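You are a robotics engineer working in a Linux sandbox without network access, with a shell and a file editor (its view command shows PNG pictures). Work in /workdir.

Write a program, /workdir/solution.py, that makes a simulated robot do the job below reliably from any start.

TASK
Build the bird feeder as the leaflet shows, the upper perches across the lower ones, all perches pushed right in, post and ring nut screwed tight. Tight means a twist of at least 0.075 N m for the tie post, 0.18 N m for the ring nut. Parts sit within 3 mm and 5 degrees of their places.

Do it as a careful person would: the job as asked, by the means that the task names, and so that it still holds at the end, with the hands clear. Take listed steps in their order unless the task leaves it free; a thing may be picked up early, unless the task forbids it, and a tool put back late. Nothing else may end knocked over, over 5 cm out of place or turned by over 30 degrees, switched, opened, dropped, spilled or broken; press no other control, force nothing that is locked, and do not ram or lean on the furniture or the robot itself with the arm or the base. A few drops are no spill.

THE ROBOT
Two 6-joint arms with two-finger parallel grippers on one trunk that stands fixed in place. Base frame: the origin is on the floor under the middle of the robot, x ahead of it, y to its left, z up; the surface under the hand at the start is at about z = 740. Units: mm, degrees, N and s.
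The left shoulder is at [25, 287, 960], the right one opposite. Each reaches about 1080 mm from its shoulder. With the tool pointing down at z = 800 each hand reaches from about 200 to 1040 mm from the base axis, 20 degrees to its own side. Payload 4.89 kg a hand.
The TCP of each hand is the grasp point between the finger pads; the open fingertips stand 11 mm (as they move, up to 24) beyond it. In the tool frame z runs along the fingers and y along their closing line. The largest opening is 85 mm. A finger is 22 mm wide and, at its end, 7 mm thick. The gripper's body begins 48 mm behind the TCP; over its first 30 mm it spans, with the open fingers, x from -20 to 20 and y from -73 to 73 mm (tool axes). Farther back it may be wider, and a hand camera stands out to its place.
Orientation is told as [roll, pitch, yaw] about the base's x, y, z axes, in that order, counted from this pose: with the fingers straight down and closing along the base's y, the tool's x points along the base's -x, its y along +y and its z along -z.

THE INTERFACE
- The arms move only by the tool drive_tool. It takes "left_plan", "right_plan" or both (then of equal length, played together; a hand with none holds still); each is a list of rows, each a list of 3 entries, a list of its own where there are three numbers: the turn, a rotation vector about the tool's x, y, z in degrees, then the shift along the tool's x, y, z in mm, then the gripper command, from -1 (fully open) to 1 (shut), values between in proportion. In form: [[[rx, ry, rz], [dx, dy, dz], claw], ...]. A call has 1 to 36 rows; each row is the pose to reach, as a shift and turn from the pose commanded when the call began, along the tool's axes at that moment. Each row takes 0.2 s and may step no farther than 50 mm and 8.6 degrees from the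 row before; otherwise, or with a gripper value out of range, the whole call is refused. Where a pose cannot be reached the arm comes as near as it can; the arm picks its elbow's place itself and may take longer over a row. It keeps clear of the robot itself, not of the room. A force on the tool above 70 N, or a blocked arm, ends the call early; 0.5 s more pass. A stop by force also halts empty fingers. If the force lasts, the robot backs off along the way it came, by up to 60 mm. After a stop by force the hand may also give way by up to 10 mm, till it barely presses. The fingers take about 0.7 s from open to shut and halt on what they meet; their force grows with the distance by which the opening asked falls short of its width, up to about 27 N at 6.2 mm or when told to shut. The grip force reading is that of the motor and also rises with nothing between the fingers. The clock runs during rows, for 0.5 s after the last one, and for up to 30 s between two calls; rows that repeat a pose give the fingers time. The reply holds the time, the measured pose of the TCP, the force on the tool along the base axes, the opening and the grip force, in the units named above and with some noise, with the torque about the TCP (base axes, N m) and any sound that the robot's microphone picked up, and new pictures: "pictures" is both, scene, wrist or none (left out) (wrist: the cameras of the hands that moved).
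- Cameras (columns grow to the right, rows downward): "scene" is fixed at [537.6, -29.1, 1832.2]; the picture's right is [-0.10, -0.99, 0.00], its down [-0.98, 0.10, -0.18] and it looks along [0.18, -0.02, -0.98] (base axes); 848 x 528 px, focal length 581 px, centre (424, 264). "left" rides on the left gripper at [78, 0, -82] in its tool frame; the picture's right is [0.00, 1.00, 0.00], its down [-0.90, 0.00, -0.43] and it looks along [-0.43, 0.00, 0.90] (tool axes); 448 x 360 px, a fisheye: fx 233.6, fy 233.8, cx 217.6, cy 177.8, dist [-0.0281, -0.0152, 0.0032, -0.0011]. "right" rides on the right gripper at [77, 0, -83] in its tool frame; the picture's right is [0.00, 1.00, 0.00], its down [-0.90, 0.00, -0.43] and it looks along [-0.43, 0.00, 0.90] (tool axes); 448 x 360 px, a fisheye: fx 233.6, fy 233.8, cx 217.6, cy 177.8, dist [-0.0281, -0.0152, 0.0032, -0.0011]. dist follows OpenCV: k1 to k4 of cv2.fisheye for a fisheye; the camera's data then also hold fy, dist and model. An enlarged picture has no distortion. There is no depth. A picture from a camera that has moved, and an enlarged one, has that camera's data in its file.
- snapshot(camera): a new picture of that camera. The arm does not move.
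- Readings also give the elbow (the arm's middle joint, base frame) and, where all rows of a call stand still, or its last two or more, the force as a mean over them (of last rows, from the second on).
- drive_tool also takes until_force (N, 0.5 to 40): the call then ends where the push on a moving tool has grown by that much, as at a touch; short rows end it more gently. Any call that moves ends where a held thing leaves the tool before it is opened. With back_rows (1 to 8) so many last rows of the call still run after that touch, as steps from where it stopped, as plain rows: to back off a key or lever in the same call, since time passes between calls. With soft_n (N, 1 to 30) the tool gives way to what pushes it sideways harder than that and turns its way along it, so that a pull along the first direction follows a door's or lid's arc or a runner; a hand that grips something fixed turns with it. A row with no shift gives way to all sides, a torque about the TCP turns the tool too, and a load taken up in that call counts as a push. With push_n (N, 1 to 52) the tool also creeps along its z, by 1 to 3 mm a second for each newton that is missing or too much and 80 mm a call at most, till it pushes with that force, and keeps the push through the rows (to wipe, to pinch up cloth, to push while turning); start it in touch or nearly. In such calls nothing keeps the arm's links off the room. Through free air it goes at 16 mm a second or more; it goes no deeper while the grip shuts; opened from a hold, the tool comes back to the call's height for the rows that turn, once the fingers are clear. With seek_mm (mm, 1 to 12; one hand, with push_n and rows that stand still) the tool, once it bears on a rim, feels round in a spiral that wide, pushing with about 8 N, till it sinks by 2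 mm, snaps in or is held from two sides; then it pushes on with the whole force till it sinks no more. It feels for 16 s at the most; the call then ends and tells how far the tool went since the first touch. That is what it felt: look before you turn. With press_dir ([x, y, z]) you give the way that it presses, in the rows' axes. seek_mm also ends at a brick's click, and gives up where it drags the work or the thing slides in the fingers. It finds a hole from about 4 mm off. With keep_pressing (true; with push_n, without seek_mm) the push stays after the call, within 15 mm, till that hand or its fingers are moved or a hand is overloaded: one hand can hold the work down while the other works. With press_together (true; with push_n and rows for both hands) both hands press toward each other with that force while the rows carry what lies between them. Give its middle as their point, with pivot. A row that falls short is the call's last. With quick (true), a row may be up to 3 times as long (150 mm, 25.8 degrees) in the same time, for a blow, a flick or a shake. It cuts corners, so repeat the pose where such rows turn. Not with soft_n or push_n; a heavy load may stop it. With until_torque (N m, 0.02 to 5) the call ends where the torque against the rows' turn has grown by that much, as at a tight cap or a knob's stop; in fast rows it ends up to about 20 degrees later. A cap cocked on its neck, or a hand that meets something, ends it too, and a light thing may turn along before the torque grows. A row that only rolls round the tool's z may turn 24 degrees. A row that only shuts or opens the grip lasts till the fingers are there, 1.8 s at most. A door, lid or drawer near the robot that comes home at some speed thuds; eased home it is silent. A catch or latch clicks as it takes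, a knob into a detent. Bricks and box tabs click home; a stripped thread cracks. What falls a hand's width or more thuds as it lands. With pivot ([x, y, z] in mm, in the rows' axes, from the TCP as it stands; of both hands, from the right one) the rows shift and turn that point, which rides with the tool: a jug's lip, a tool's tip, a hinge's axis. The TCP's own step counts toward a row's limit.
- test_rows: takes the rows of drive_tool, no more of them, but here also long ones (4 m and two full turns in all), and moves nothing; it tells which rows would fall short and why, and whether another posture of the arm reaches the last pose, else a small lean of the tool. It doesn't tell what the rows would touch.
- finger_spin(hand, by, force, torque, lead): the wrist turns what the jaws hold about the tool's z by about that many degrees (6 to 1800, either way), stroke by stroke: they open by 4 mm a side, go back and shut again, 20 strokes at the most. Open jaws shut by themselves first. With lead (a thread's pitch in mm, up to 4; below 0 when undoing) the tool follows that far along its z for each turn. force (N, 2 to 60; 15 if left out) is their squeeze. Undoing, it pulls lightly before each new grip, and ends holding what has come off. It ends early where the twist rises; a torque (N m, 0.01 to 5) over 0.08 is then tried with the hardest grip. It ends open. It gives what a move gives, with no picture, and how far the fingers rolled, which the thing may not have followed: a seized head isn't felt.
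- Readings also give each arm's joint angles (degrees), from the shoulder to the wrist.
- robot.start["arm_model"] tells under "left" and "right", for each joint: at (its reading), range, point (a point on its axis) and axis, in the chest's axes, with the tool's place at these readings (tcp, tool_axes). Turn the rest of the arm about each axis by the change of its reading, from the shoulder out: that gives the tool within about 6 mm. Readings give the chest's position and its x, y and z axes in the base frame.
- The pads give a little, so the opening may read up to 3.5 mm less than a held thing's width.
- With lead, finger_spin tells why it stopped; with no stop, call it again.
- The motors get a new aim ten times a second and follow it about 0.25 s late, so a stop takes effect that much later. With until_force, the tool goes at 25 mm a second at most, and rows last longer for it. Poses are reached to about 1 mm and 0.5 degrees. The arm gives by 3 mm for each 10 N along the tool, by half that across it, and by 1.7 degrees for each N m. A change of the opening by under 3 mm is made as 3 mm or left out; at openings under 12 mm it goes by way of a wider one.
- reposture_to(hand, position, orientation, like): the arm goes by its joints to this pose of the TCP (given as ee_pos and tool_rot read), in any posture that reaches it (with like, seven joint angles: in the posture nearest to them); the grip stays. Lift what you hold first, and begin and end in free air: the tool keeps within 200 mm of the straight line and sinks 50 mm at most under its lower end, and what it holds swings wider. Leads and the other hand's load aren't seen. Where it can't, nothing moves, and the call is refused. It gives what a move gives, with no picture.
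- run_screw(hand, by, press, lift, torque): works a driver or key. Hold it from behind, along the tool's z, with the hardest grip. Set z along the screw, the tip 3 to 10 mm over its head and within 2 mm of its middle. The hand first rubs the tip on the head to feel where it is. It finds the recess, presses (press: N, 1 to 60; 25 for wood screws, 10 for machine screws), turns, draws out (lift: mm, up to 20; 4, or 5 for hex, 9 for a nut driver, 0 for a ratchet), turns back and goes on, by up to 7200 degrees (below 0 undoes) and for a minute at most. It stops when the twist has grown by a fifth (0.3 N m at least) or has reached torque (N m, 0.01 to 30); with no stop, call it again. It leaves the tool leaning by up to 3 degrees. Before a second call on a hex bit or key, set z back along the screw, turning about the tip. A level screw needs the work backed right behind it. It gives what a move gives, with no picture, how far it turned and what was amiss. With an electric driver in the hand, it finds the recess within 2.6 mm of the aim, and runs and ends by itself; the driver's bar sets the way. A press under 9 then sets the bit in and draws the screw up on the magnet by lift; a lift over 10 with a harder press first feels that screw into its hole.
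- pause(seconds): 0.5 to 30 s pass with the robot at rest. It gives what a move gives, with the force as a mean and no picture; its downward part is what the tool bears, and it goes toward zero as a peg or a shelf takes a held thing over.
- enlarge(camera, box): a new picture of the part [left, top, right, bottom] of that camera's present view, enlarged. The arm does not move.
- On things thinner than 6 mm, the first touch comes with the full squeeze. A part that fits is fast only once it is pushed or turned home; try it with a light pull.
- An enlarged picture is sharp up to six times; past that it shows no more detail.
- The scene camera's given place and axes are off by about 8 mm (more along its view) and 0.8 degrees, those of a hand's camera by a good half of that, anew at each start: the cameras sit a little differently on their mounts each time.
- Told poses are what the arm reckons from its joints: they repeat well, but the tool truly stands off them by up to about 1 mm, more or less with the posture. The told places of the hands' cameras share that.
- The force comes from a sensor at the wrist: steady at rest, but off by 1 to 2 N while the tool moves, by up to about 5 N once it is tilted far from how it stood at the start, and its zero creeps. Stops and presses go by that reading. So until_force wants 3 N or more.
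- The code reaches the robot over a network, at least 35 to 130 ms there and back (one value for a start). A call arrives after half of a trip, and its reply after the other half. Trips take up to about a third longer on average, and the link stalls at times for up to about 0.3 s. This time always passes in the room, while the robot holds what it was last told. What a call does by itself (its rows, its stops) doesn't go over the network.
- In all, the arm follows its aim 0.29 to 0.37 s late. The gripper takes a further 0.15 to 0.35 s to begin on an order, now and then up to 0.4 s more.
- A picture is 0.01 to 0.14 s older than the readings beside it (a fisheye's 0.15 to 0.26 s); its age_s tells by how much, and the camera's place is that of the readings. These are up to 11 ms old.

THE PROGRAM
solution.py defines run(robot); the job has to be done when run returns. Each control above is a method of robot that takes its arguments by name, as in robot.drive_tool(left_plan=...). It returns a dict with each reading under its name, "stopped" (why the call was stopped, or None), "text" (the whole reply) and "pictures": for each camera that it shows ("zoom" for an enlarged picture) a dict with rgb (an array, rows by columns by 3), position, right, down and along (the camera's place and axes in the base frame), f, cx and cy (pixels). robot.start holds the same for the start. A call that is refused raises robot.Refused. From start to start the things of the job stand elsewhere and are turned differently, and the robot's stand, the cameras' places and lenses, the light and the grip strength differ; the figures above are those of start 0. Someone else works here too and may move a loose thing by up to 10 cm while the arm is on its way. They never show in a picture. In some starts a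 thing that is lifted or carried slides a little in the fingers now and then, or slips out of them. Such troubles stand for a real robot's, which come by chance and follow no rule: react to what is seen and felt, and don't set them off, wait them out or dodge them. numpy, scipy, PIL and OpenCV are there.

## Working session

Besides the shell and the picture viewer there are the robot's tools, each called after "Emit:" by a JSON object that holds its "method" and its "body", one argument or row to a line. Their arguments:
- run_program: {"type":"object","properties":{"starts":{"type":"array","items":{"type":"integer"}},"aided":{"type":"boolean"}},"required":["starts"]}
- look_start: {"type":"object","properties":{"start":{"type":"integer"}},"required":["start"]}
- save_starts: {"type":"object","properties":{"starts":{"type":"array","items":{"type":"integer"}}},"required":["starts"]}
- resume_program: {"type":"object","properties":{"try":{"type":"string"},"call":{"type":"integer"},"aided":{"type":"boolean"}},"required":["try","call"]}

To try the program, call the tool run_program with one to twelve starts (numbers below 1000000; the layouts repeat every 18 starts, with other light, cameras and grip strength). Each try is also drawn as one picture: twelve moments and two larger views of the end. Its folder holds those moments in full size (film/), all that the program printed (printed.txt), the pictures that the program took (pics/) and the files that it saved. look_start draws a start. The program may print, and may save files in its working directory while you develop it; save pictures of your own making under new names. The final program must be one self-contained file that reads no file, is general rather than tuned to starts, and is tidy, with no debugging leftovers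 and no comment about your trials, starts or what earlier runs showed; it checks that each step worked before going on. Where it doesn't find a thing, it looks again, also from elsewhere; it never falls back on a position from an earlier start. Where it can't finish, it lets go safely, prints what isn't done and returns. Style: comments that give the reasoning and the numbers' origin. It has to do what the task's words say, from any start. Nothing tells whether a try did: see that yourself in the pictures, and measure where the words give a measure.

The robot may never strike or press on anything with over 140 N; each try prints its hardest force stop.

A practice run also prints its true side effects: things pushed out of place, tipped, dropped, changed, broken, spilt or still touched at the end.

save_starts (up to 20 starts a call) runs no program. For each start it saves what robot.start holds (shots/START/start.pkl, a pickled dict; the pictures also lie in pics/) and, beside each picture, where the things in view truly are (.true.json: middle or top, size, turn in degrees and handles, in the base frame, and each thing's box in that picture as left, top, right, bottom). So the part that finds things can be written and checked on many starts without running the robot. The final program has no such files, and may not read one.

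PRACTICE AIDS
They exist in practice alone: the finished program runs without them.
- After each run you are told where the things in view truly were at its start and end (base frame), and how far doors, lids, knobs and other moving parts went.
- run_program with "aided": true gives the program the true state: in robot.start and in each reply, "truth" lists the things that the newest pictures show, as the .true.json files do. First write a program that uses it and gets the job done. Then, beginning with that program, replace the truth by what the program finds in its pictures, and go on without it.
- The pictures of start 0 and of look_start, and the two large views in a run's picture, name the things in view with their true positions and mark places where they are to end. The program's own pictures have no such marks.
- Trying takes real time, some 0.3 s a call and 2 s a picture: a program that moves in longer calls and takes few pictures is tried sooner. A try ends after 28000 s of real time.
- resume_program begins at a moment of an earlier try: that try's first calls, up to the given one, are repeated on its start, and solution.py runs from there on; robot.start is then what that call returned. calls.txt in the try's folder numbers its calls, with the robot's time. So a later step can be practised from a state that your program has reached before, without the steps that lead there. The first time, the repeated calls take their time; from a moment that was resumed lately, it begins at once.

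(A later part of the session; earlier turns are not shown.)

```bash
cd /workdir && sed -n 1,260p src/c_vision.py
```

```text
# -------------------------------------------------------------------- vision
# A part is located by laying the lines of its shape onto the edges in a picture.

TABLE, TRAY, RACK_TOP = 740, 749, 756  # heights of what the parts lie on
SINK = 950  # a little above the rim of the sink beside the table
LIKELY, SURE = .3, .47  # fits of the right part score from 0.4 to 0.8, those on mere clutter up to about 0.3
TELLING = "green", "yellow"  # colours that nothing but the kit's parts has


def sample(image, xy):
    return cv2.remap(image, np.ascontiguousarray(xy, np.float32), None, cv2.INTER_LINEAR)


class Picture:
    """A picture without distortion, with its camera's pose (x right, y down, z along the view). Pure black is unseen.

    earlier: the same view at an earlier time, if only the edges that have come since are to count.
    """

    def __init__(self, rgb, camera, f, centre, earlier=None):
        self.rgb, self.camera, self.f, self.centre, self.earlier = rgb, camera, f, np.asarray(centre, float), earlier
        self.eye = camera[:3, 3]
        self.size = np.array(rgb.shape[1::-1])
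        self.cells = {}

    @staticmethod
    def told(data):
        axes = Rotation.from_matrix(np.c_[data["right"], data["down"], data["along"]]).as_matrix()
        return Picture(np.maximum(data["rgb"], 1), pose(axes, data["position"]), data["f"], [data["cx"] - .5, data["cy"] - .5])

    @staticmethod
    def stitched(tiles):
        """Pictures from one place, as one that looks straight down on the table at 2.2 pixels per mm, about their own."""
        def rays(picture):
            return np.c_[picture.f * np.eye(3, 2), np.r_[picture.centre, 1]] @ picture.camera[:3, :3].T

        eye = tiles[0].eye
        whole = Picture(np.zeros((1400, 2400, 3)), pose(np.c_[-Y, -X, -Z], eye), 2.2 * (eye[2] - TABLE), [1200, 1200])
        total = np.zeros((1400, 2400, 4), np.float32)
        for tile in tiles:
            # The tiles fade into each other, or their seams would pass for edges.
            weight = np.outer(*(np.bartlett(n) ** 4 for n in tile.size[::-1]))[..., None]
            layers = (np.dstack([tile.rgb, np.ones(weight.shape)]) * weight).astype(np.float32)
            total += cv2.warpPerspective(layers, rays(whole) @ np.linalg.inv(rays(tile)), tuple(whole.size))
        whole.rgb = (total[..., :3] / (total[..., 3:] + 1e-30)).round().astype(np.uint8)
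        return whole

    def less(self, shape, T):
        """The picture with what a shape hides marked as unseen."""
        return Picture(self.rgb * ~self.silhouette(shape, T, 1)[..., None], self.camera, self.f, self.centre)

    def beyond(self, x):
        """The picture with all that lies before a line across the table marked as unseen."""
        a, b, c = np.cross(Y, [x, 0, TABLE] - self.eye) @ self.camera[:3, :3]
        u, v = (np.arange(n) - middle for n, middle in zip(self.size, self.centre))
        return Picture(self.rgb * (a * u + b * v[:, None] + c * self.f < 0)[..., None], self.camera, self.f, self.centre, self.earlier)

    def since(self, earlier):
        """Of two stitched pictures from about one place, this one with the other as its past. They differ by a shift."""
        slide = np.c_[np.eye(2), self.project(earlier.at_height(earlier.centre, TABLE)) - earlier.centre]
        view = self.camera, self.f, self.centre
        return Picture(self.rgb, *view, Picture(cv2.warpAffine(earlier.rgb, slide, tuple(self.size)), *view))

    @cached_property
    def seen(self):
        return cv2.erode(self.rgb[..., 1], np.ones((7, 7))) > 0

    def seen_from(self, camera):
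        return Picture(self.rgb, camera, self.f, self.centre, self.earlier)

    def project(self, points):
        p = apply(inv(self.camera), points)
        return p[..., :2] / np.maximum(p[..., 2:], 1) * self.f + self.centre

    def scale(self, point):
        """Pixels per mm at a point."""
        return self.f / max(apply(inv(self.camera), point)[2], 1)

    def at_height(self, xy, z):
        ray = np.r_[(np.asarray(xy) - self.centre) / self.f, 1] @ self.camera[:3, :3].T
        return self.eye + ray * (z - self.eye[2]) / ray[2]

    def around(self, point, radius):
        """The cut-out that shows what is within radius of a point."""
        middle, half = np.clip(self.project(point), 0, self.size), radius * self.scale(point) + 8
        (left, top), (right, bottom) = np.clip([middle - half, middle + half], 0, self.size).astype(int)
        earlier = self.earlier and self.earlier.around(point, radius)
        return Picture(self.rgb[top:bottom, left:right], self.camera, self.f, self.centre - [left, top], earlier)

    def shrunk(self, times):
        times = max(1, round(times))
        rgb = cv2.resize(self.rgb, None, fx=1 / times, fy=1 / times, interpolation=cv2.INTER_AREA)
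        return Picture(rgb, self.camera, self.f / times, (self.centre + .5) / times - .5, self.earlier and self.earlier.shrunk(times))

    @cached_property
    def coarse(self):
        """The picture at about a pixel per mm of the table."""
        return self.shrunk(self.scale(self.at_height(self.size / 2, TRAY)))

    @cached_property
    def steepness(self):
        """For each pixel, the sine of the angle at which it looks down."""
        rays = np.dstack(np.meshgrid(*(np.arange(n) - c for n, c in zip(self.size, self.centre)), self.f))
        return -unit(rays) @ self.camera[2, :3]

    def silhouette(self, shape, T, margin=0):
        mask = np.zeros(self.rgb.shape[:2], np.uint8)
        width = round(2 * margin * self.scale(T[:3, 3]))
        for corners in shape.solids:
            hull = cv2.convexHull(self.project(apply(T, corners)).round().astype(np.int32))
            cv2.fillConvexPoly(mask, hull, 1)
            if width:
                cv2.polylines(mask, [hull], True, 1, width)
        return mask > 0

    def without(self, known):
        """The picture with the edges of known things, given as (shape, pose), wiped out."""
        copy, free = self.seen_from(self.camera), np.ones(self.rgb.shape[:2], bool)
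        for shape, T in known:
            if self.earlier or not shape.clear:
                free &= ~self.silhouette(shape, T, 1)
        gx, gy, grain = self.slopes
        copy.slopes = gx * free[..., None], gy * free[..., None], grain
        return copy

    @cached_property
    def slopes(self):
        """Colour gradients, and their usual size. The root makes the grain equal in light and shade."""
        tone = cv2.GaussianBlur(np.sqrt(self.rgb.astype(np.float32) + 10), (0, 0), .9)
        gx, gy = (cv2.Sobel(tone, cv2.CV_32F, *d, scale=1 / 8) * self.seen[..., None] for d in ((1, 0), (0, 1)))
        grain = float(np.median(np.sqrt((gx ** 2 + gy ** 2).sum(2))[self.seen | ~self.seen.any()])) + .005
        if self.earlier:
            # An edge that was there before is taken out, even if other light has made it twice as strong.
            ox, oy, _ = self.earlier.slopes
            share = np.clip((gx * ox + gy * oy).sum(2) / ((ox * ox + oy * oy).sum(2) + grain ** 2), 0, 2)[..., None]
            gx, gy = gx - share * ox, gy - share * oy
        return gx, gy, grain

    @cached_property
    def colours(self):
        """Masks by colour. Hues are log ratios to green, set so that the table's wood reads alike in any light."""
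        tone = np.log(cv2.blur(self.rgb, (3, 3)).astype(np.float32) + 4)
        light = tone[..., 1]
        red, blue = tone[..., 0] - light, tone[..., 2] - light
        wood = (red > 0) & (blue > -.75) & (blue < -.12)
        gauged = wood.mean() > .1
        if gauged:
            # Under a warm light the walls and the floor pass as well; the wood is the yellower half.
            wood &= blue < blue[wood].mean()
            red, blue = red - np.median(red[wood]) + .17, blue - np.median(blue[wood]) - .37
        around = cv2.resize(cv2.medianBlur(cv2.resize(self.rgb[..., 1], (128, 128)), 15), tuple(self.size))
        green, yellow = (red < -.15) & (blue < -.1), (red > -.05) & (blue < -.8)
        masks = {"green": green, "yellow": yellow, "wood": (red > 0) & (blue < -.19) & ~yellow,
                 "black": (light < np.log(around + 4.0) - .4) & ~green & ~yellow,
                 "white": (blue > -.19) & (light > np.median(light) - .2) & ~green, "any": ~green & ~yellow,
                 "grey": blue > -.09, "tan": (red > 0) & (blue < -.09) & ~yellow}
        masks["orange"] = masks["wood"] & (red > .17 * gauged)  # the perches are redder than most of the table
        return {name: mask & self.fresh for name, mask in masks.items()}

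    @cached_property
    def fresh(self):
        """What is seen; with an earlier picture, only what differs from it by more than a soft shadow or a pixel's shift."""
        if not self.earlier:
            return self.seen
        now, then = (np.log(cv2.blur(picture.rgb, (3, 3)).astype(np.float32) + 12) for picture in (self, self.earlier))
        now -= np.median((now - then)[self.seen & self.earlier.seen], axis=0)
        return self.seen & (np.maximum(now - cv2.dilate(then, None), cv2.erode(then, None) - now).max(2) > .15)

    def coloured(self, kind, T, known):
        """The shares that have a part's colour: of its silhouette, and of a rim round that, less what is known."""
        inner, outer = (self.silhouette(kind.shape, T, margin) for margin in (0, 8))
        for other, at in known:
            outer &= ~self.silhouette(other, at, 2)
        return [self.colours[kind.colour][area].sum() / (area.sum() + 1) for area in (inner, outer & ~inner)]

    def lines(self, shape, T, blockers=(), every=1):
        """The shape's line points that show: place, pixel, direction across the line, pixels per mm of shift."""
        points, directions = shape.outline(apply(inv(T), self.eye), every)
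        points = apply(T, points)
        xy = self.project(points)
        normals = np.cross(directions @ T[:3, :3].T, unit(points - self.eye))
        keep = (xy > 3).all(1) & (xy < self.size - 4).all(1) & (norm(normals, axis=1) > .25)
        keep[keep] = self.seen[tuple(xy[keep].astype(int).T[::-1])]
        for other, at in blockers:
            keep[keep] = ~other.hides(apply(inv(at), points[keep]), apply(inv(at), self.eye))
        points, normals = points[keep], normals[keep]
        across = normals @ self.camera[:3, :2]
        length = norm(across, axis=1, keepdims=True)
        lever = normals / length * self.f / ((points - self.eye) @ self.camera[:3, 2:3])
        return points, xy[keep], across / length, lever

    def edges_near(self, xy, across, reach):
        """Offset, strength (0 to 1) and rise in brightness (-1 to 1) of the best edge within reach pixels of each line point."""
        steps = np.arange(-reach - 1, reach + 2)
        track = xy[:, None] + steps[:, None] * across[:, None]
        along = (across[:, ::-1] * [1, -1])[:, None]
        gx, gy = (sum(sample(g, track + k * along) for k in (-2, 0, 2)) / 3 for g in self.slopes[:2])
        nx, ny = across.T[:, :, None, None]
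        slope = gx * nx + gy * ny
        power = norm(slope, axis=2)
        clean = np.maximum(power - norm(gx * ny - gy * nx, axis=2) - self.slopes[2], 0)[:, 1:-1]
        before, here, after = power[:, :-2], power[:, 1:-1], power[:, 2:]
        peak = (here >= before) & (here > after)
        offset = steps[1:-1] + peak * .5 * (before - after) / np.minimum(before - 2 * here + after, -1e-6)
        strength = peak * clean / (clean + 3 * self.slopes[2])
        best = np.arange(len(xy)), np.argmax(strength * np.exp(-(offset / reach) ** 2), axis=1)
        return offset[best], strength[best], strength[best] * unit(slope[:, 1:-1][best]).sum(1) / np.sqrt(3)

    def edge_cells(self, cell):
        """Edge strength in eight directions, pooled over cells; less its local mean, so clutter does not count."""
        if cell not in self.cells:
            gx, gy, grain = self.slopes
            xx, xy, yy = ((a * b).sum(2) for a, b in ((gx, gx), (gx, gy), (gy, gy)))
            maps = []
            for a in np.arange(8) * np.pi / 8:
                c, s = float(np.cos(a)), float(np.sin(a))
                power = np.maximum(c * c * xx + 2 * c * s * xy + s * s * yy, 0)
                clean = np.maximum(np.sqrt(power) - 1.5 * np.sqrt(np.maximum(xx + yy - power, 0)) - grain, 0)
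                clean = cv2.dilate(cv2.blur(clean / (clean + 3 * grain), (3, 3)), np.ones((cell | 1, cell | 1)))
                pooled = cv2.blur(clean, (cell, cell))[cell // 2::cell, cell // 2::cell]
                maps.append(pooled - .7 * cv2.blur(pooled, (9, 9)))
            self.cells[cell] = np.array(maps)
        return self.cells[cell]

    def votes(self, shape, poses, cell, n, blockers=()):
        """For each pose, how well its lines meet edges when it is slid by up to n cells each way."""
        padded = np.pad(self.edge_cells(cell), ((0, 0), (n, n), (n, n)))
        windows = np.lib.stride_tricks.sliding_window_view(padded, (2 * n + 1, 2 * n + 1), (1, 2))
        for T in poses:
            _, xy, across, _ = self.lines(shape, T, blockers, every=len(shape.points) // 450 + 1)
            direction = np.round(np.arctan2(across[:, 1], across[:, 0]) / np.pi * 8).astype(int) % 8
            u, v = np.minimum((xy + .5) // cell, np.array(windows.shape[2:0:-1]) - 1).astype(int).T
            yield windows[direction, v, u].sum(0) / (len(xy) + 10)

    def search(self, shape, poses, radius, spread, step, blockers=()):
        """Slides each pose over the picture in steps, by up to radius; (vote, pose) at its best place, best first.

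        spread (3x3) weighs the shifts in space that would give the same shift in the picture.
        """
        middle = apply(poses[0], shape.middle)
        cell = max(2, round(step * self.scale(middle)))
        n = int(radius * self.scale(middle) / cell) + 1
        J = (self.project(middle + np.eye(3)) - self.project(middle)).T
        to_space = spread @ J.T @ np.linalg.inv(J @ spread @ J.T)
        found = []
        for T, votes in zip(poses, self.votes(shape, poses, cell, n, blockers)):
            dv, du = np.unravel_index(votes.argmax(), votes.shape)
            found.append((float(votes.max()), shift(to_space @ (np.array([du, dv]) - n) * cell) @ T))
        return sorted(found, key=lambda f: -f[0])

    def likeness(self, shape, poses, height, within):
        """For each pixel, the best vote for one of the poses (with their middle at that height) lying there."""
        cell, n = 2 if shape.radius < 30 else 3, 22  # the perspective is taken to be the same over a tile of n cells each way
        rows, columns = self.edge_cells(cell).shape[1:]
        tiles = list(itertools.product(range(n, rows + n, 2 * n + 1), range(n, columns + n, 2 * n + 1)))
        spots = [self.at_height(np.array([u, v]) * cell, height) for v, u in tiles]
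        trials = [(tile, shift(spot * [1, 1, 0]) @ T) for tile, spot in zip(tiles, spots) if within(spot, 70) for T in poses]
        best = np.zeros((rows + 2 * n + 1, columns + 2 * n + 1), np.float32)
        for ((v, u), _), votes in zip(trials, self.votes(shape, [T for _, T in trials], cell, n)):
            tile = best[v - n:v + n + 1, u - n:u + n + 1]
```

```bash
cd /workdir && sed -n 261,499p src/c_vision.py
```

```text
            np.maximum(tile, votes, out=tile)
        return cv2.resize(best, None, fx=cell, fy=cell)[:self.size[1], :self.size[0]]


class Fit:
    """A shape's pose in a picture, refined from start by least squares on its edges.

    What is known beforehand: the pose is near expected, within sigma (three shifts, three turns) about frame.
    score is the share of the shape's lines that lie on a clear edge; holds tells if that bears the expectation out.
    """

    def __init__(self, picture, shape, start, expected, frame, sigma, blockers=(), reaches=(8, 6, 4, 3, 2, 2)):
        self.pose, self.score, self.merit, self.count, self.holds = start, 0.0, -1.0, 0, False
        # A blurred camera moves edges up to a pixel to their dark side, which would pass for nearness: a seventh unknown.
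        prior = np.diag(1 / np.square(np.r_[sigma, .6]))
        for reach in reaches:
            points, xy, across, lever = picture.lines(shape, self.pose, blockers)
            if len(xy) < 20:
                return
            offset, strength, rise = picture.edges_near(xy, across, reach)
            off = np.r_[six(inv(frame) @ self.pose @ inv(expected) @ frame), 0]
            here = frame @ shift(off[:3])
            lever = lever @ frame[:3, :3]
            J = np.c_[lever, np.radians(np.cross(apply(inv(here), points), lever)), rise]
            step = np.zeros(7)
            for _ in range(4):
                # Neighbouring points share their errors, so each counts for less than its half pixel of scatter.
                w = .4 * strength / (1 + ((offset - J @ step) / (.3 * reach)) ** 2) ** 2
                step = np.linalg.solve(J.T @ (J * w[:, None]) + prior, J.T @ (w * offset) - prior @ off)
            self.pose = about(here, motion(step[:6])) @ self.pose
        self.count = len(xy)
        self.score = float(np.sum(strength * np.exp(-(offset - J @ step) ** 2)) / (len(xy) + 10))
        self.merit = self.score - .004 * float(off @ prior @ off)
        self.holds = self.score > LIKELY - .04  # near a known pose less evidence is needed


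def locate(picture, shape, expected, frame, sigma, blockers=(), tries=24, keep=4):
    """The best Fit near an expected pose. It starts from many poses, as parallel edges can trap a single start."""
    sigma = np.asarray(sigma, float)
    draws = np.random.default_rng(0).uniform(-1.6, 1.6, (tries, 6)) * sigma
    draws[0] = 0
    spread = frame[:3, :3] @ np.diag(sigma[:3] ** 2) @ frame[:3, :3].T
    poses = [about(frame, motion(d)) @ expected for d in draws]
    found = picture.search(shape, poses, 3.5 * sigma[:3].max(), spread, min(shape.radius / 22, 2), blockers)
    starts = [expected] + [T for _, T in found[:keep]]
    return max((Fit(picture, shape, T, expected, frame, sigma, blockers) for T in starts), key=lambda fit: fit.merit)


def resting_poses(kind, up, floor):
    """The kind lying on a level floor with the given direction up, middle over the origin, in 6 degree steps of turn."""
    lying = turn(unit(np.cross(up, Z) if abs(up[2]) < 1 else X) * angle(up, Z)) @ shift(-kind.shape.middle)
    lying = shift(Z * (floor - apply(lying, kind.shape.corners)[:, 2].min())) @ lying
    repeats = sum(np.allclose(S[:3, :3] @ up, up) for S in kind.alike)
    return [turn(Z * a) @ lying for a in np.arange(0, 360 / repeats, 6 if repeats < ROUND else 360)]


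def grounded(kind, T, eye):
    """One view tells little of a part's distance, so it is slid along the line of sight to a height where it can lie."""
    lowest, sight = apply(T, kind.shape.corners)[:, 2].min(), unit(apply(T, kind.shape.middle) - eye)
    floor = TRAY if kind is FOOT else np.clip(lowest, TABLE, RACK_TOP + 10)
    return shift(sight * (floor - lowest) / min(sight[2], -.3)) @ T


def overlap(a, at_a, b, at_b):
    """Do two shapes claim the same space, or one stand within the other?"""
    apart = norm(apply(at_a, a.middle) - apply(at_b, b.middle))
    if apart > a.radius + b.radius:
        return False
    if a is b and apart < .9 * np.ptp(a.corners, axis=0).min():
        return True
    for shape, other, T in ((a, b, inv(at_b) @ at_a), (b, a, inv(at_a) @ at_b)):
        if np.mean(other.distance(apply(T, shape.points[::7])) < -.5) > .04:
            return True
    return False


def near_alike(kind, A, B, mm, degrees):
    """Are two poses of a part the same, within limits, if its symmetry is allowed for?"""
    if norm(apply(A, kind.shape.middle) - apply(B, kind.shape.middle)) > mm:
        return False
    if len(kind.alike) == ROUND:
        axis = six(kind.alike[1])[3:]
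        return angle(A[:3, :3] @ axis, B[:3, :3] @ axis) < degrees
    return any(np.trace((inv(A) @ B @ S)[:3, :3]) > 1 + 2 * np.cos(np.radians(degrees)) for S in kind.alike)


def recognise(picture, kind, ups, spot, known):
    """The best Fit of a part that lies near a spot with one of the given directions up, or None.

    known: (shape, pose) of what is accounted for. Their edges are no evidence for another part.
    """
    shape = kind.shape
    near = picture.around(spot, 2.1 * shape.radius + 10)
    if near.size.min() < 24:
        return None
    known = [(other, T) for other, T in known if norm(apply(T, other.middle) - spot) < other.radius + 2 * shape.radius + 150]
    near = near.shrunk(near.scale(spot) * shape.radius / 110).without(known)
    blockers = [(other, T) for other, T in known if other.radius > 40 and not other.clear]
    floor = (RACK_TOP if kind is PERCH and not picture.earlier else TRAY) - 3
    # A part that lies across a tray's rim leans, the more the smaller it is.
    lean, fits = min(22, 600 / shape.radius), []
    for leans in ([Z * 0], [rot(Z * a) @ X * lean for a in range(0, 360, 60)]):
        trials = []
        for up in ups:
            poses = [shift(spot * [1, 1, 0]) @ T for T in resting_poses(kind, up, floor)[::1 + len(leans) // 6]]
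            poses = [about(shift(apply(T, shape.middle)), turn(way)) @ T for T in poses for way in leans]
            found, taken = near.search(shape, poses, shape.radius, np.diag([1, 1, 1e-4]), shape.radius / 25), []
            for vote, T in found[:10]:
                if vote > .75 * found[0][0] and not any(near_alike(kind, T, other, 8, 14) for _, other in taken):
                    taken.append((vote, T))
            trials += taken[:3]
        trials.sort(key=lambda trial: -trial[0])
        for vote, T in trials[:10]:
            if vote < .6 * trials[0][0]:
                break
            for _ in range(2):
                fit = locate(near, shape, T, shift(apply(T, shape.middle)), [3, 3, 5, .4 * lean, .4 * lean, 3], blockers, 30, 2)
                T = fit.pose = grounded(kind, fit.pose, near.eye)
                if fit.score < .2:
                    break
            # What lies on the perches' rack may seem to be sunk in it.
            if fit.count and not any(overlap(shape, T, other, at) for other, at in known if other is not CRADLE.shape):
                lines = len(shape.outline(apply(inv(T), near.eye))[0])
                filled, spilt = picture.coarse.coloured(kind, T, known)
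                # A plain side of a part fits many things, and so does one that is mostly hidden; they count for less.
                plain, shown = min(lines / (.5 * len(shape.points)), 1) ** .6, min(fit.count / (.6 * lines), 1)
                # Only the yellow and green parts have shades that are too dark to tell their colour.
                fit.merit = fit.score * plain * shown - max(0, (.25 if kind.colour in TELLING else .8) - filled)
                # The dark parts' inner edges hardly show, but their colour sets them off.
                fit.merit += .3 * (filled - spilt - .4) * (kind.colour in ("green", "black"))
                fits.append(fit)
        if not .25 < max((fit.merit for fit in fits), default=0) < SURE or shape.radius > 90:
            break
    return max(fits, key=lambda fit: fit.merit, default=None)


def find(pictures, kind, wanted, known, within, upset=False):
    """Fits of up to wanted parts of a kind that lie loose in any of the pictures, best first.

    within(point, margin) tells whether a part may lie at a point. upset: one may have fallen or been knocked over.
    """
    shape, fits, smaller = kind.shape, [], [picture.coarse for picture in pictures]
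    width = int(min(shape.radius, 60) * smaller[0].scale(smaller[0].at_height(smaller[0].size / 2, TRAY))) | 1
    telling = kind.colour in TELLING
    # Edges alone are weak evidence, unless they are new, so a part without a telling colour is first sought as it usually lies.
    usual, unusual = (LIKELY - .03, LIKELY - .03) if pictures[0].earlier else (LIKELY, SURE)
    for ups, least in [(kind.ups, LIKELY)] if telling else [(kind.ups[:1], usual), (kind.ups[1:] * upset, unusual)]:
        if sum(fit.merit > SURE for fit in fits) >= wanted or not ups:
            break
        poses = [T for up in ups for T in resting_poses(kind, up, TRAY)]
        height, looks = apply(poses[0], shape.middle)[2], 0
        lures = [coarse.colours[kind.colour].astype(np.float32) if telling else
                 coarse.without(known).likeness(shape, poses[::1 + len(poses) // 20], height, within) for coarse in smaller]
        # A flat view shows a part's flanks, which lures more than its top does, but it is the worse view.
        for lure, coarse in zip(lures, smaller):
            lure *= coarse.steepness * cv2.dilate(coarse.colours[kind.colour].astype(np.uint8), np.ones((width // 3, width // 3)))
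            for other, T in known:
                lure[coarse.silhouette(other, T, 3 * telling)] = 0
        for _ in range(400):
            heats = np.array([cv2.blur(lure, (width, width)) if telling else lure for lure in lures])
            k, row, column = np.unravel_index(heats.argmax(), heats.shape)
            sure = [(shape, fit.pose) for fit in fits if fit.merit > SURE]
            if len(sure) >= wanted or heats.max() < .04 or looks >= 12 + 4 * wanted:
                break
            spot = smaller[k].at_height([column, row], height)
            looks += within(spot, 20)
            fit = within(spot, 20) and recognise(pictures[k], kind, ups, spot, known + sure)
            if fit and fit.merit > least and within(apply(fit.pose, shape.middle), 10):
                rivals = [other for other in fits if overlap(shape, fit.pose, shape, other.pose)]
                if all(other.merit < fit.merit for other in rivals):
                    fits = [other for other in fits if other not in rivals] + [fit]
                if fit.merit > SURE and fit in fits:
                    # What was found may be a neighbour of what drew the look, so the spot stays open.
                    for lure, coarse in zip(lures, smaller):
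                        lure[coarse.silhouette(shape, fit.pose, 3)] = 0
                    continue
            cv2.circle(lures[k], (int(column), int(row)), int(.7 * width), 0, -1)
    return sorted(fits, key=lambda fit: -fit.merit)[:wanted]


def depth_in(mask):
    """For each cell of the table's grid, how many mm it lies inside a mask."""
    return 4 * cv2.distanceTransform(mask.astype(np.uint8), cv2.DIST_L2, 5)


class Table:
    """The table top, from a left and a right picture of it: its front edge, its ends, and where it is bare.

    The left end is at a wall, the right one at a sink. leaflet is the pose of the card that stands on it.
    """

    def __init__(self, pictures):
        self.xs, self.ys = np.arange(480, 1240, 4.0), np.arange(-800, 800, 4.0)
        self.grid = block(self.xs, self.ys, (0,)).reshape(len(self.xs), -1, 3)

        def where(colour):
            left, right = (sample(picture.coarse.colours[colour].astype(np.uint8), picture.coarse.project(self.grid + Z * TABLE))
                           for picture in pictures)
            # Seams and knots are no obstacles, hence the median.
            return cv2.medianBlur(np.where(self.grid[..., 1] > 0, left, right), 5) > 0

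        wood, tan, grey = where("wood"), where("tan"), where("grey")  # tan takes in the wood's glossy stripes
        # Under a part there is whichever shows nearest to it, wood or tray.
        self.bare = cv2.medianBlur((depth_in(~tan) < depth_in(~grey)).astype(np.uint8), 7) > 0
        # The trays leave a rim of bare wood along the front edge, and the floor before it has none.
        self.front = self.xs[np.argmax(tan[:, np.abs(self.ys) < 400].mean(1) > .6)]
        along = self.ys[wood[(self.xs > self.front) & (self.xs < self.front + 400)].mean(0) > .4]
        if np.ptp(np.r_[along, 0]) < 800 or self.front > 800:
            raise Trouble("the table is not to be made out")
        self.end, self.wall = along.min(), along.max()
        self.leaflet = self._card((where("white") & (self.ys > self.end) & (self.ys < self.wall)).astype(np.float32) - wood)

    def _card(self, whiteness):
        """Its lower edge is where a band as wide as the card is white, with wood before it and at its ends."""
        band = np.full((13, 113), -.6, np.float32)
        band[:5], band[5:, 4:-4] = -1, 1
        best = (-np.inf,)
        for yaw in range(-25, 26):  # it faces the robot
            turning = cv2.getRotationMatrix2D((200, 130), -yaw, 1)
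            scores = cv2.filter2D(cv2.warpAffine(whiteness, turning, whiteness.shape[::-1]), -1, band, anchor=(56, 5))
            row, column = np.unravel_index(scores.argmax(), scores.shape)
            best = max(best, (scores.max(), yaw, *cv2.invertAffineTransform(turning) @ [column, row - .5, 1]))
        _, yaw, column, row = best
        return pose(rot(Z * yaw), [self.xs[0] + 4 * row, self.ys[0] + 4 * column, TABLE])

    def height(self, points):
        """The height of the table or tray under each point."""
        rows, columns = np.clip((points[:, :2] - self.grid[0, 0, :2]) // 4, 0, np.array(self.bare.shape) - 1).astype(int).T
        return np.where(self.bare[rows, columns], TABLE, TRAY)

    def off_ends(self, points):
        """How far points are from the wall and the sink. Both end about level with the table's front edge."""
        x, y, z = np.moveaxis(points, -1, 0)
        return np.maximum(np.minimum(self.wall - y, np.maximum(y - self.end, z - SINK)), self.front - 40 - x)

    def holds(self, point, margin):
        """May a part lie at this point? Not right at the ends, whose lines would pass for a perch or a post."""
        x, y = point[:2]
        return bool(min(x - self.front, self.front + 560 - x, y - self.end - 50, self.wall - 50 - y) > -margin)
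```

```bash
cd /workdir && grep -h "^!!!" runs/0[234]*/log.txt 2>/dev/null | wc -l; grep -H "^!!!" runs/0[234]*/log.txt | sed 's#runs/##; s#/log.txt:!!!##' | cut -c1-120 | sort | uniq -c | sort -k2 | awk '{$1=$1};1' | tail -70; for s in 206 207 208 209 210 211; do tail -1 runs/044_start$s/log.txt; done
```

```text
319
1 041_start171 post: the post slipped out of the right hand
1 041_start172 INJECTED port 4 at [ 711. -117. 955.] front 628.0
1 041_start172 INJECTED post at [ 744. -241. 865.] front 628.0
1 041_start172 INJECTED roof at [ 719. -153. 1051.] front 628.0
1 041_start172 INJECTED tube 2 at [ 718. -141. 1051.] front 628.0
1 041_start172 port 2: the jaws shut to 0 mm on a part of 26 mm
1 041_start172 port 4: the port is not in its place
2 041_start172 port 4: the port slipped out of the left hand
1 041_start172 port 4: the port slipped out of the right hand
1 041_start172 post: the post slipped out of the right hand
1 041_start172 roof: the roof is not in its place
1 041_start172 roof: the roof slipped out of the right hand
1 041_start172 tube 2: a tube is not where it was
1 041_start172 tube 2: the tube does not sit right
1 041_start172 tube 2: the tube slipped out of the left hand
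1 041_start173 GAVE UP 2 post
1 041_start173 INJECTED post at [723. -80. 861.] front 628.0
1 041_start173 post: a finger met something on its way in
5 041_start173 post: a post is not where it was
3 041_start173 post: no post can be taken
1 041_start173 post: the jaws shut to 0 mm on a part of 13 mm
1 041_start173 post: the post slipped out of the right hand
1 041_start174 GAVE UP 13 perch 4
1 041_start174 INJECTED perch 1 at [662. -22. 781.] front 576.0
1 041_start174 INJECTED port 4 at [804. 342. 841.] front 576.0
1 041_start174 perch 1: the perch slipped out of the right hand
2 041_start174 perch 3: a perch is not where it was
1 041_start174 perch 4: a finger met something on its way in
6 041_start174 perch 4: a perch is not where it was
3 041_start174 perch 4: no perch can be taken
1 041_start174 port 4: the port slipped out of the left hand
1 042_start173 GAVE UP 2 post
1 042_start173 INJECTED post at [786. -64. 855.] front 628.0
3 042_start173 post: no post can be taken
1 042_start173 post: the post does not go home
1 042_start173 post: the post slipped out of the right hand
5 042_start173 post: there is no place to put the post down
1 042_start174 GAVE UP 13 perch 4
1 042_start174 INJECTED perch 1 at [664. -42. 801.] front 576.0
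1 042_start174 INJECTED port 4 at [791. 388. 842.] front 576.0
1 042_start174 perch 1: the perch slipped out of the right hand
6 042_start174 perch 4: a perch is not where it was
2 042_start174 perch 4: the jaws shut to 0 mm on a part of 12 mm
1 042_start174 port 4: the port slipped out of the left hand
1 042_start175 GAVE UP 11 port 4
1 042_start175 INJECTED port 1 at [759. 375. 853.] front 576.0
1 042_start175 INJECTED tube 1 at [779. 272. 841.] front 576.0
1 042_start175 port 1: the port slipped out of the left hand
2 042_start175 port 4: a port is not to be found
6 042_start175 port 4: no port can be taken
1 042_start175 tube 1: the tube slipped out of the left hand
1 042_start176 GAVE UP 9 collar 2
1 042_start176 INJECTED collar 1 at [ 833. 32. 1007.] front 676.0
1 042_start176 INJECTED tube 1 at [ 735. 40. 1030.] front 676.0
1 042_start176 collar 1: the collar slipped out of the left hand
2 042_start176 collar 2: a collar is not to be found
6 042_start176 collar 2: no collar can be taken
1 042_start176 tube 1: the jaws shut to 0 mm on a part of 56 mm
1 042_start176 tube 1: the tube is not in its place
1 042_start176 tube 1: the tube slipped out of the left hand
1 043_start200 port 3: the port does not go home
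1 043_start201 GAVE UP 2 post
14 043_start201 post: the post is not tight yet
1 043_start202 GAVE UP 18 last look at the perches
1 043_start202 last look at the perches: a finger met something on its way in
6 043_start202 last look at the perches: a perch is not where it was
3 043_start202 last look at the perches: no perch can be taken
1 043_start202 last look at the perches: the perch is not in its place
1 044_start207 ring nut: a finger met something on its way in
1 044_start207 ring nut: the ring nut is not tight yet
mounts [[-3.38, 1.98, -0.83, 0.32, -0.1, -0.1], [-1.06, -0.3, 4.62, -0.1, 0.18, 0.13]]
mounts [[-1.39, -0.83, -1.96, -0.08, 0.24, -0.2], [-9.48, 6.81, 10.52, -0.23, -0.24, 0.26]]
mounts [[1.28, -1.72, 5.75, 0.09, 0.03, 0.23], [-1.28, -1.11, 3.51, -0.13, 0.07, -0.17]]
mounts [[1.34, -3.94, 2.43, 0.06, -0.09, -0.1], [0.39, 0.91, 1.15, -0.26, -0.18, 0.28]]
mounts [[0.6, 1.43, -1.34, 0.5, 0.35, 0.27], [2.43, -2.94, -0.37, -0.09, 0.23, -0.11]]
mounts [[6.0, -3.29, 0.28, -0.56, -0.01, -0.25], [-2.37, 1.24, -4.04, -0.2, -0.26, 0.11]]
```

```bash
cd /workdir && for f in runs/*/log.txt; do if ! grep -q INJECTED $f; then n=$(grep -c '^===' $f); m=$(grep "^!!!" $f | grep -E "slipped|not where it was" | sed 's/^!!! //' | sort | uniq -c | awk '{$1=$1};1' | tr '\n' ';' | cut -c1-160); [ $n -gt 6 ] && echo "$(dirname $f | sed s#runs/##) steps=$n $m"; fi; done | tail -70
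```

```text
015_start0 steps=8 
016_start0 steps=9 1 collar 2: the collar slipped out of the left hand;
018_start36 steps=9 
018_start37 steps=18 
018_start45 steps=9 
021_start54 steps=7 
021_start56 steps=19 
021_start57 steps=18 3 perch 2: a perch is not where it was;5 perch 3: a perch is not where it was;1 port 4: a port is not where it was;6 ring nut: a ring nut is not where it was;1 
021_start63 steps=18 1 port 4: the port slipped out of the left hand;
021_start64 steps=12 1 port 1: a port is not where it was;
021_start70 steps=19 
027_start108 steps=19 
027_start111 steps=17 6 washer: a washer is not where it was;
027_start117 steps=19 
027_start118 steps=18 1 dish: the feeder is not where it was;
027_start125 steps=19 1 port 2: a port is not where it was;1 port 2: the port slipped out of the left hand;
029_start145 steps=19 
029_start147 steps=12 1 collar 2: the collar slipped out of the left hand;1 port 4: the port slipped out of the left hand;
029_start148 steps=19 1 collar 1: a collar is not where it was;1 port 1: the port slipped out of the left hand;
029_start150 steps=12 
030_start113 steps=19 
030_start115 steps=19 1 tube 2: a tube is not where it was;
030_start116 steps=19 
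030_start119 steps=19 
030_start120 steps=19 
030_start121 steps=19 1 tube 1: a tube is not where it was;
036_start116 steps=7 
037_start110 steps=20 1 ring nut: the feeder is not where it was;
037_start111 steps=20 
037_start114 steps=20 1 washer: the washer slipped out of the right hand;
037_start118 steps=20 
037_start123 steps=20 1 port 4: the port slipped out of the left hand;
037_start124 steps=20 1 last look at the perches: the feeder is not where it was;
037_start150 steps=20 
038_start122 steps=15 10 tube 2: a tube is not where it was;1 tube 2: the tube slipped out of the left hand;
038_start160 steps=20 1 collar 1: the collar slipped out of the left hand;
038_start161 steps=20 
038_start163 steps=20 1 washer: the washer slipped out of the right hand;
038_start164 steps=18 1 ring nut: the ring nut slipped out of the right hand;
043_start200 steps=20 
043_start202 steps=19 6 last look at the perches: a perch is not where it was;
043_start203 steps=20 
043_start204 steps=20 
043_start205 steps=20 
044_start206 steps=20 
044_start207 steps=20 
044_start208 steps=20 
044_start209 steps=20 
044_start210 steps=20 
044_start211 steps=20 
```

Emit:
{"method": "run_program", "body": {
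  "starts": [212,213,214,215,216,217]
}}

```text
start 212: the program ran to its end; ended at 1716 s after 705 calls; force stops 0; side effects: none; picture: runs/045_start212/film.png
truly, at the start (base frame, mm): seed dish middle [903.0, 119.0, 754.0], turned -104.0 degrees; port collar middle [978.0, 445.0, 781.0], turned -17.0 degrees; feeding port middle [818.0, 391.0, 763.0], turned 119.0 degrees; perch middle [777.0, -119.0, 762.0], turned -90.0 degrees; feeding port middle [773.0, 405.0, 763.0], turned 180.0 degrees; perch middle [819.0, -119.0, 762.0], turned -90.0 degrees; seed tube middle [870.0, 485.0, 769.0], turned -138.0 degrees; port collar middle [980.0, 342.0, 781.0], turned 163.0 degrees; feeding port middle [778.0, 219.0, 754.0], turned -102.0 degrees; perch middle [861.0, -119.0, 762.0], turned -90.0 degrees; feeding port middle [924.0, 242.0, 763.0], turned -105.0 degrees; perch middle [903.0, -119.0, 762.0], turned -90.0 degrees; seed tube middle [836.0, 295.0, 769.0], turned -143.0 degrees; feeder roof middle [1004.0, -224.0, 767.0], turned -58.0 degrees; rain washer middle [840.0, -268.0, 753.0], turned -50.0 degrees; tie post middle [877.0, -279.0, 866.0], turned -90.0 degrees
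truly, at the end (base frame, mm): seed dish middle [737.0, 38.0, 754.0], turned 179.0 degrees; port collar middle [736.0, 38.0, 878.0], turned 89.0 degrees; feeding port middle [736.0, 71.0, 888.0], turned 89.0 degrees; perch middle [785.0, 38.0, 775.0], turned 0.0 degrees; feeding port middle [703.0, 38.0, 800.0], turned 179.0 degrees; perch middle [735.0, -11.0, 863.0], turned -92.0 degrees; seed tube middle [736.0, 38.0, 922.0], turned 179.0 degrees; port collar middle [737.0, 38.0, 790.0], turned -1.0 degrees; feeding port middle [735.0, 5.0, 888.0], turned -91.0 degrees; perch middle [736.0, 87.0, 863.0], turned 90.0 degrees; feeding port middle [770.0, 37.0, 800.0], turned -1.0 degrees; perch middle [687.0, 38.0, 775.0], turned -180.0 degrees; seed tube middle [736.0, 38.0, 834.0], turned 179.0 degrees; feeder roof middle [736.0, 37.0, 953.0], turned -91.0 degrees; rain washer middle [737.0, 38.0, 975.0], turned -21.0 degrees; tie post middle [737.0, 38.0, 873.0], turned -87.0 degrees
tube 2: the feeder is not where it was
ring nut: the ring nut is not tight yet

start 213: the program ran to its end; ended at 1954 s after 1061 calls; force stops 0; side effects: none; picture: runs/045_start213/film.png
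truly, at the start (base frame, mm): seed dish middle [782.0, 47.0, 754.0], turned -98.0 degrees; port collar middle [928.0, 407.0, 778.0], turned -10.0 degrees; feeding port middle [704.0, 408.0, 763.0], turned 57.0 degrees; perch middle [682.0, -180.0, 762.0], turned -92.0 degrees; feeding port middle [821.0, 447.0, 763.0], turned 26.0 degrees; perch middle [724.0, -181.0, 762.0], turned -92.0 degrees; seed tube middle [770.0, 325.0, 769.0], turned 115.0 degrees; port collar middle [899.0, 305.0, 781.0], turned 124.0 degrees; feeding port middle [705.0, 255.0, 763.0], turned -82.0 degrees; perch middle [766.0, -183.0, 762.0], turned -92.0 degrees; feeding port middle [806.0, 185.0, 763.0], turned -42.0 degrees; perch middle [808.0, -184.0, 762.0], turned -92.0 degrees; seed tube middle [662.0, 170.0, 765.0], turned 86.0 degrees; feeder roof middle [963.0, -297.0, 763.0], turned -144.0 degrees; rain washer middle [724.0, -327.0, 753.0], turned 166.0 degrees; tie post middle [776.0, -343.0, 866.0], turned -92.0 degrees
truly, at the end (base frame, mm): seed dish middle [691.0, 6.0, 754.0], turned 0.0 degrees; port collar middle [692.0, 6.0, 790.0], turned 90.0 degrees; feeding port middle [692.0, -27.0, 800.0], turned -90.0 degrees; perch middle [693.0, -46.0, 774.0], turned -89.0 degrees; feeding port middle [659.0, 5.0, 888.0], turned -180.0 degrees; perch middle [643.0, 5.0, 863.0], turned -179.0 degrees; seed tube middle [692.0, 5.0, 834.0], turned -90.0 degrees; port collar middle [692.0, 5.0, 878.0], turned -180.0 degrees; feeding port middle [691.0, 39.0, 800.0], turned 90.0 degrees; perch middle [691.0, 55.0, 775.0], turned 91.0 degrees; feeding port middle [726.0, 5.0, 888.0], turned 0.0 degrees; perch middle [741.0, 5.0, 863.0], turned 1.0 degrees; seed tube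 middle [692.0, 5.0, 922.0], turned 90.0 degrees; feeder roof middle [692.0, 6.0, 953.0], turned 90.0 degrees; rain washer middle [692.0, 6.0, 975.0], turned 30.0 degrees; tie post middle [691.0, 6.0, 873.0], turned 136.0 degrees
last look at the perches: there is no safe way to take hold of the collar
last look at the perches: there is no safe way to take hold of the collar
last look at the perches: there is no safe way to take hold of the collar
last look at the perches: there is no safe way to take hold of the collar
last look at the perches: there is no safe way to take hold of the collar
last look at the perches: there is no safe way to take hold of the collar
last look at the perches: there is no safe way to take hold of the collar
last look at the perches: there is no safe way to take hold of the collar
last look at the perches: there is no safe way to take hold of the collar
last look at the perches: there is no safe way to take hold of the collar
last look at the perches: there is no safe way to take hold of the collar
last look at the perches: there is no safe way to take hold of the collar
last look at the perches: there is no safe way to take hold of the collar
GAVE UP 18 last look at the perches

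start 214: the program ran to its end; ended at 1567 s after 606 calls; force stops 0; side effects: none; picture: runs/045_start214/film.png
truly, at the start (base frame, mm): seed dish middle [821.0, 45.0, 754.0], turned -115.0 degrees; port collar middle [860.0, 407.0, 781.0], turned -90.0 degrees; feeding port middle [676.0, 342.0, 763.0], turned -67.0 degrees; perch middle [660.0, -177.0, 762.0], turned -89.0 degrees; feeding port middle [805.0, 177.0, 760.0], turned -134.0 degrees; perch middle [702.0, -176.0, 762.0], turned -89.0 degrees; seed tube middle [765.0, 408.0, 769.0], turned 89.0 degrees; port collar middle [875.0, 332.0, 781.0], turned 101.0 degrees; feeding port middle [669.0, 432.0, 763.0], turned 127.0 degrees; perch middle [744.0, -176.0, 762.0], turned -89.0 degrees; feeding port middle [696.0, 188.0, 763.0], turned -112.0 degrees; perch middle [786.0, -175.0, 762.0], turned -89.0 degrees; seed tube middle [690.0, 248.0, 769.0], turned -91.0 degrees; feeder roof middle [860.0, -295.0, 767.0], turned -89.0 degrees; rain washer middle [768.0, -277.0, 753.0], turned 94.0 degrees; tie post middle [763.0, -335.0, 866.0], turned -89.0 degrees
truly, at the end (base frame, mm): seed dish middle [691.0, 11.0, 754.0], turned -180.0 degrees; port collar middle [691.0, 11.0, 878.0], turned 90.0 degrees; feeding port middle [658.0, 10.0, 800.0], turned -180.0 degrees; perch middle [692.0, 60.0, 863.0], turned 89.0 degrees; feeding port middle [691.0, 44.0, 888.0], turned 90.0 degrees; perch middle [692.0, -38.0, 863.0], turned -89.0 degrees; seed tube middle [691.0, 11.0, 834.0], turned 0.0 degrees; port collar middle [691.0, 11.0, 790.0], turned -180.0 degrees; feeding port middle [724.0, 11.0, 800.0], turned 0.0 degrees; perch middle [641.0, 10.0, 775.0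], turned -179.0 degrees; feeding port middle [691.0, -23.0, 888.0], turned -90.0 degrees; perch middle [740.0, 12.0, 775.0], turned 1.0 degrees; seed tube middle [691.0, 11.0, 922.0], turned 90.0 degrees; feeder roof middle [691.0, 11.0, 953.0], turned -90.0 degrees; rain washer middle [691.0, 11.0, 975.0], turned 154.0 degrees; tie post middle [691.0, 11.0, 873.0], turned -83.0 degrees

start 215: the program ran to its end; ended at 1984 s after 1039 calls; force stops 0; side effects: none; picture: runs/045_start215/film.png
truly, at the start (base frame, mm): seed dish middle [814.0, -134.0, 754.0], turned -71.0 degrees; port collar middle [1029.0, 258.0, 772.0], turned 126.0 degrees; feeding port middle [664.0, 244.0, 763.0], turned -80.0 degrees; perch middle [672.0, -328.0, 762.0], turned -91.0 degrees; feeding port middle [711.0, 216.0, 763.0], turned -168.0 degrees; perch middle [714.0, -328.0, 762.0], turned -91.0 degrees; seed tube middle [769.0, 295.0, 769.0], turned -136.0 degrees; port collar middle [899.0, 149.0, 781.0], turned 8.0 degrees; feeding port middle [674.0, 294.0, 763.0], turned 45.0 degrees; perch middle [756.0, -329.0, 762.0], turned -91.0 degrees; feeding port middle [675.0, -14.0, 754.0], turned 95.0 degrees; perch middle [798.0, -329.0, 762.0], turned -91.0 degrees; seed tube middle [802.0, 57.0, 769.0], turned -60.0 degrees; feeder roof middle [957.0, -406.0, 763.0], turned 8.0 degrees; rain washer middle [792.0, -405.0, 753.0], turned 47.0 degrees; tie post middle [770.0, -488.0, 866.0], turned -91.0 degrees
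truly, at the end (base frame, mm): seed dish middle [659.0, -145.0, 754.0], turned 0.0 degrees; port collar middle [659.0, -145.0, 878.0], turned -180.0 degrees; feeding port middle [659.0, -178.0, 800.0], turned -90.0 degrees; perch middle [659.0, -196.0, 775.0], turned -91.0 degrees; feeding port middle [692.0, -145.0, 888.0], turned 0.0 degrees; perch middle [658.0, -96.0, 775.0], turned 91.0 degrees; seed tube middle [659.0, -145.0, 834.0], turned 0.0 degrees; port collar middle [659.0, -145.0, 790.0], turned 90.0 degrees; feeding port middle [626.0, -146.0, 888.0], turned -180.0 degrees; perch middle [709.0, -146.0, 863.0], turned -1.0 degrees; feeding port middle [659.0, -112.0, 800.0], turned 90.0 degrees; perch middle [610.0, -146.0, 863.0], turned -179.0 degrees; seed tube middle [659.0, -146.0, 922.0], turned -90.0 degrees; feeder roof middle [659.0, -145.0, 953.0], turned -90.0 degrees; rain washer middle [659.0, -145.0, 975.0], turned 18.0 degrees; tie post middle [659.0, -145.0, 873.0], turned 166.0 degrees
last look at the perches: there is no safe way to take hold of the collar
last look at the perches: there is no safe way to take hold of the collar
last look at the perches: there is no safe way to take hold of the collar
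last look at the perches: there is no safe way to take hold of the collar
last look at the perches: there is no safe way to take hold of the collar
last look at the perches: there is no safe way to take hold of the collar
last look at the perches: there is no safe way to take hold of the collar
last look at the perches: there is no safe way to take hold of the collar
last look at the perches: there is no safe way to take hold of the collar
last look at the perches: there is no safe way to take hold of the collar
last look at the perches: there is no safe way to take hold of the collar
last look at the perches: there is no safe way to take hold of the collar
last look at the perches: there is no safe way to take hold of the collar
GAVE UP 18 last look at the perches

start 216: the program ran to its end; ended at 1504 s after 607 calls; force stops 0; side effects: none; picture: runs/045_start216/film.png
truly, at the start (base frame, mm): seed dish middle [792.0, 3.0, 754.0], turned -99.0 degrees; port collar middle [874.0, 362.0, 781.0], turned 66.0 degrees; feeding port middle [783.0, 351.0, 763.0], turned 136.0 degrees; perch middle [661.0, -253.0, 762.0], turned -85.0 degrees; feeding port middle [680.0, 87.0, 754.0], turned 24.0 degrees; perch middle [703.0, -249.0, 762.0], turned -85.0 degrees; seed tube middle [772.0, 281.0, 769.0], turned 72.0 degrees; port collar middle [881.0, 211.0, 781.0], turned -30.0 degrees; feeding port middle [700.0, 375.0, 763.0], turned 79.0 degrees; perch middle [745.0, -245.0, 762.0], turned -85.0 degrees; feeding port middle [715.0, 118.0, 752.0], turned 38.0 degrees; perch middle [787.0, -241.0, 762.0], turned -85.0 degrees; seed tube middle [754.0, 194.0, 769.0], turned -92.0 degrees; feeder roof middle [940.0, -343.0, 765.0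], turned 176.0 degrees; rain washer middle [766.0, -360.0, 753.0], turned -103.0 degrees; tie post middle [776.0, -402.0, 866.0], turned -85.0 degrees
truly, at the end (base frame, mm): seed dish middle [670.0, -65.0, 754.0], turned 180.0 degrees; port collar middle [669.0, -66.0, 878.0], turned -90.0 degrees; feeding port middle [637.0, -65.0, 800.0], turned 180.0 degrees; perch middle [621.0, -65.0, 775.0], turned -179.0 degrees; feeding port middle [669.0, -99.0, 888.0], turned -90.0 degrees; perch middle [669.0, -116.0, 863.0], turned -91.0 degrees; seed tube middle [670.0, -66.0, 834.0], turned 0.0 degrees; port collar middle [670.0, -65.0, 790.0], turned 180.0 degrees; feeding port middle [703.0, -66.0, 800.0], turned 0.0 degrees; perch middle [669.0, -17.0, 863.0], turned 91.0 degrees; feeding port middle [669.0, -32.0, 888.0], turned 90.0 degrees; perch middle [719.0, -65.0, 775.0], turned 1.0 degrees; seed tube middle [669.0, -66.0, 922.0], turned -90.0 degrees; feeder roof middle [669.0, -65.0, 953.0], turned 180.0 degrees; rain washer middle [670.0, -66.0, 975.0], turned -28.0 degrees; tie post middle [670.0, -65.0, 873.0], turned -71.0 degrees
port 1: a finger met something on its way in

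start 217: the program ran to its end; ended at 1473 s after 796 calls; force stops 0; side effects: none; picture: runs/045_start217/film.png
truly, at the start (base frame, mm): seed dish middle [840.0, 73.0, 754.0], turned -106.0 degrees; port collar middle [913.0, 413.0, 781.0], turned 11.0 degrees; feeding port middle [730.0, 230.0, 763.0], turned 174.0 degrees; perch middle [720.0, -168.0, 762.0], turned -90.0 degrees; feeding port middle [691.0, 357.0, 763.0], turned -174.0 degrees; perch middle [762.0, -168.0, 762.0], turned -90.0 degrees; seed tube middle [754.0, 339.0, 769.0], turned 15.0 degrees; port collar middle [1007.0, 316.0, 772.0], turned 3.0 degrees; feeding port middle [781.0, 443.0, 763.0], turned 22.0 degrees; perch middle [804.0, -168.0, 762.0], turned -90.0 degrees; feeding port middle [857.0, 255.0, 763.0], turned 50.0 degrees; perch middle [846.0, -168.0, 762.0], turned -90.0 degrees; seed tube middle [787.0, 220.0, 769.0], turned -176.0 degrees; feeder roof middle [993.0, -260.0, 765.0], turned -21.0 degrees; rain washer middle [859.0, -352.0, 753.0], turned 176.0 degrees; tie post middle [820.0, -328.0, 866.0], turned -90.0 degrees
truly, at the end (base frame, mm): seed dish middle [707.0, 16.0, 754.0], turned -90.0 degrees; port collar middle [708.0, 16.0, 878.0], turned 90.0 degrees; feeding port middle [741.0, 16.0, 800.0], turned 0.0 degrees; perch middle [756.0, 16.0, 775.0], turned 1.0 degrees; feeding port middle [674.0, 16.0, 800.0], turned 180.0 degrees; perch middle [762.0, -168.0, 762.0], turned -90.0 degrees; seed tube middle [754.0, 339.0, 769.0], turned 15.0 degrees; port collar middle [708.0, 16.0, 790.0], turned 0.0 degrees; feeding port middle [753.0, 38.0, 762.0], turned -156.0 degrees; perch middle [659.0, 16.0, 775.0], turned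 180.0 degrees; feeding port middle [708.0, -17.0, 888.0], turned -90.0 degrees; perch middle [846.0, -168.0, 762.0], turned -90.0 degrees; seed tube middle [708.0, 16.0, 834.0], turned -90.0 degrees; feeder roof middle [993.0, -260.0, 765.0], turned -21.0 degrees; rain washer middle [859.0, -352.0, 753.0], turned 176.0 degrees; tie post middle [707.0, 16.0, 873.0], turned 9.0 degrees
port 4: the port slipped out of the left hand
port 4: the port is not in its place
port 4: the jaws shut to 0 mm on a part of 30 mm
port 4: the jaws shut to 0 mm on a part of 30 mm
port 4: a finger met something on its way in
port 4: a port is not where it was
port 4: a port is not where it was
port 4: the jaws shut to 0 mm on a part of 30 mm
port 4: the jaws shut to 0 mm on a part of 24 mm
GAVE UP 11 port 4
```

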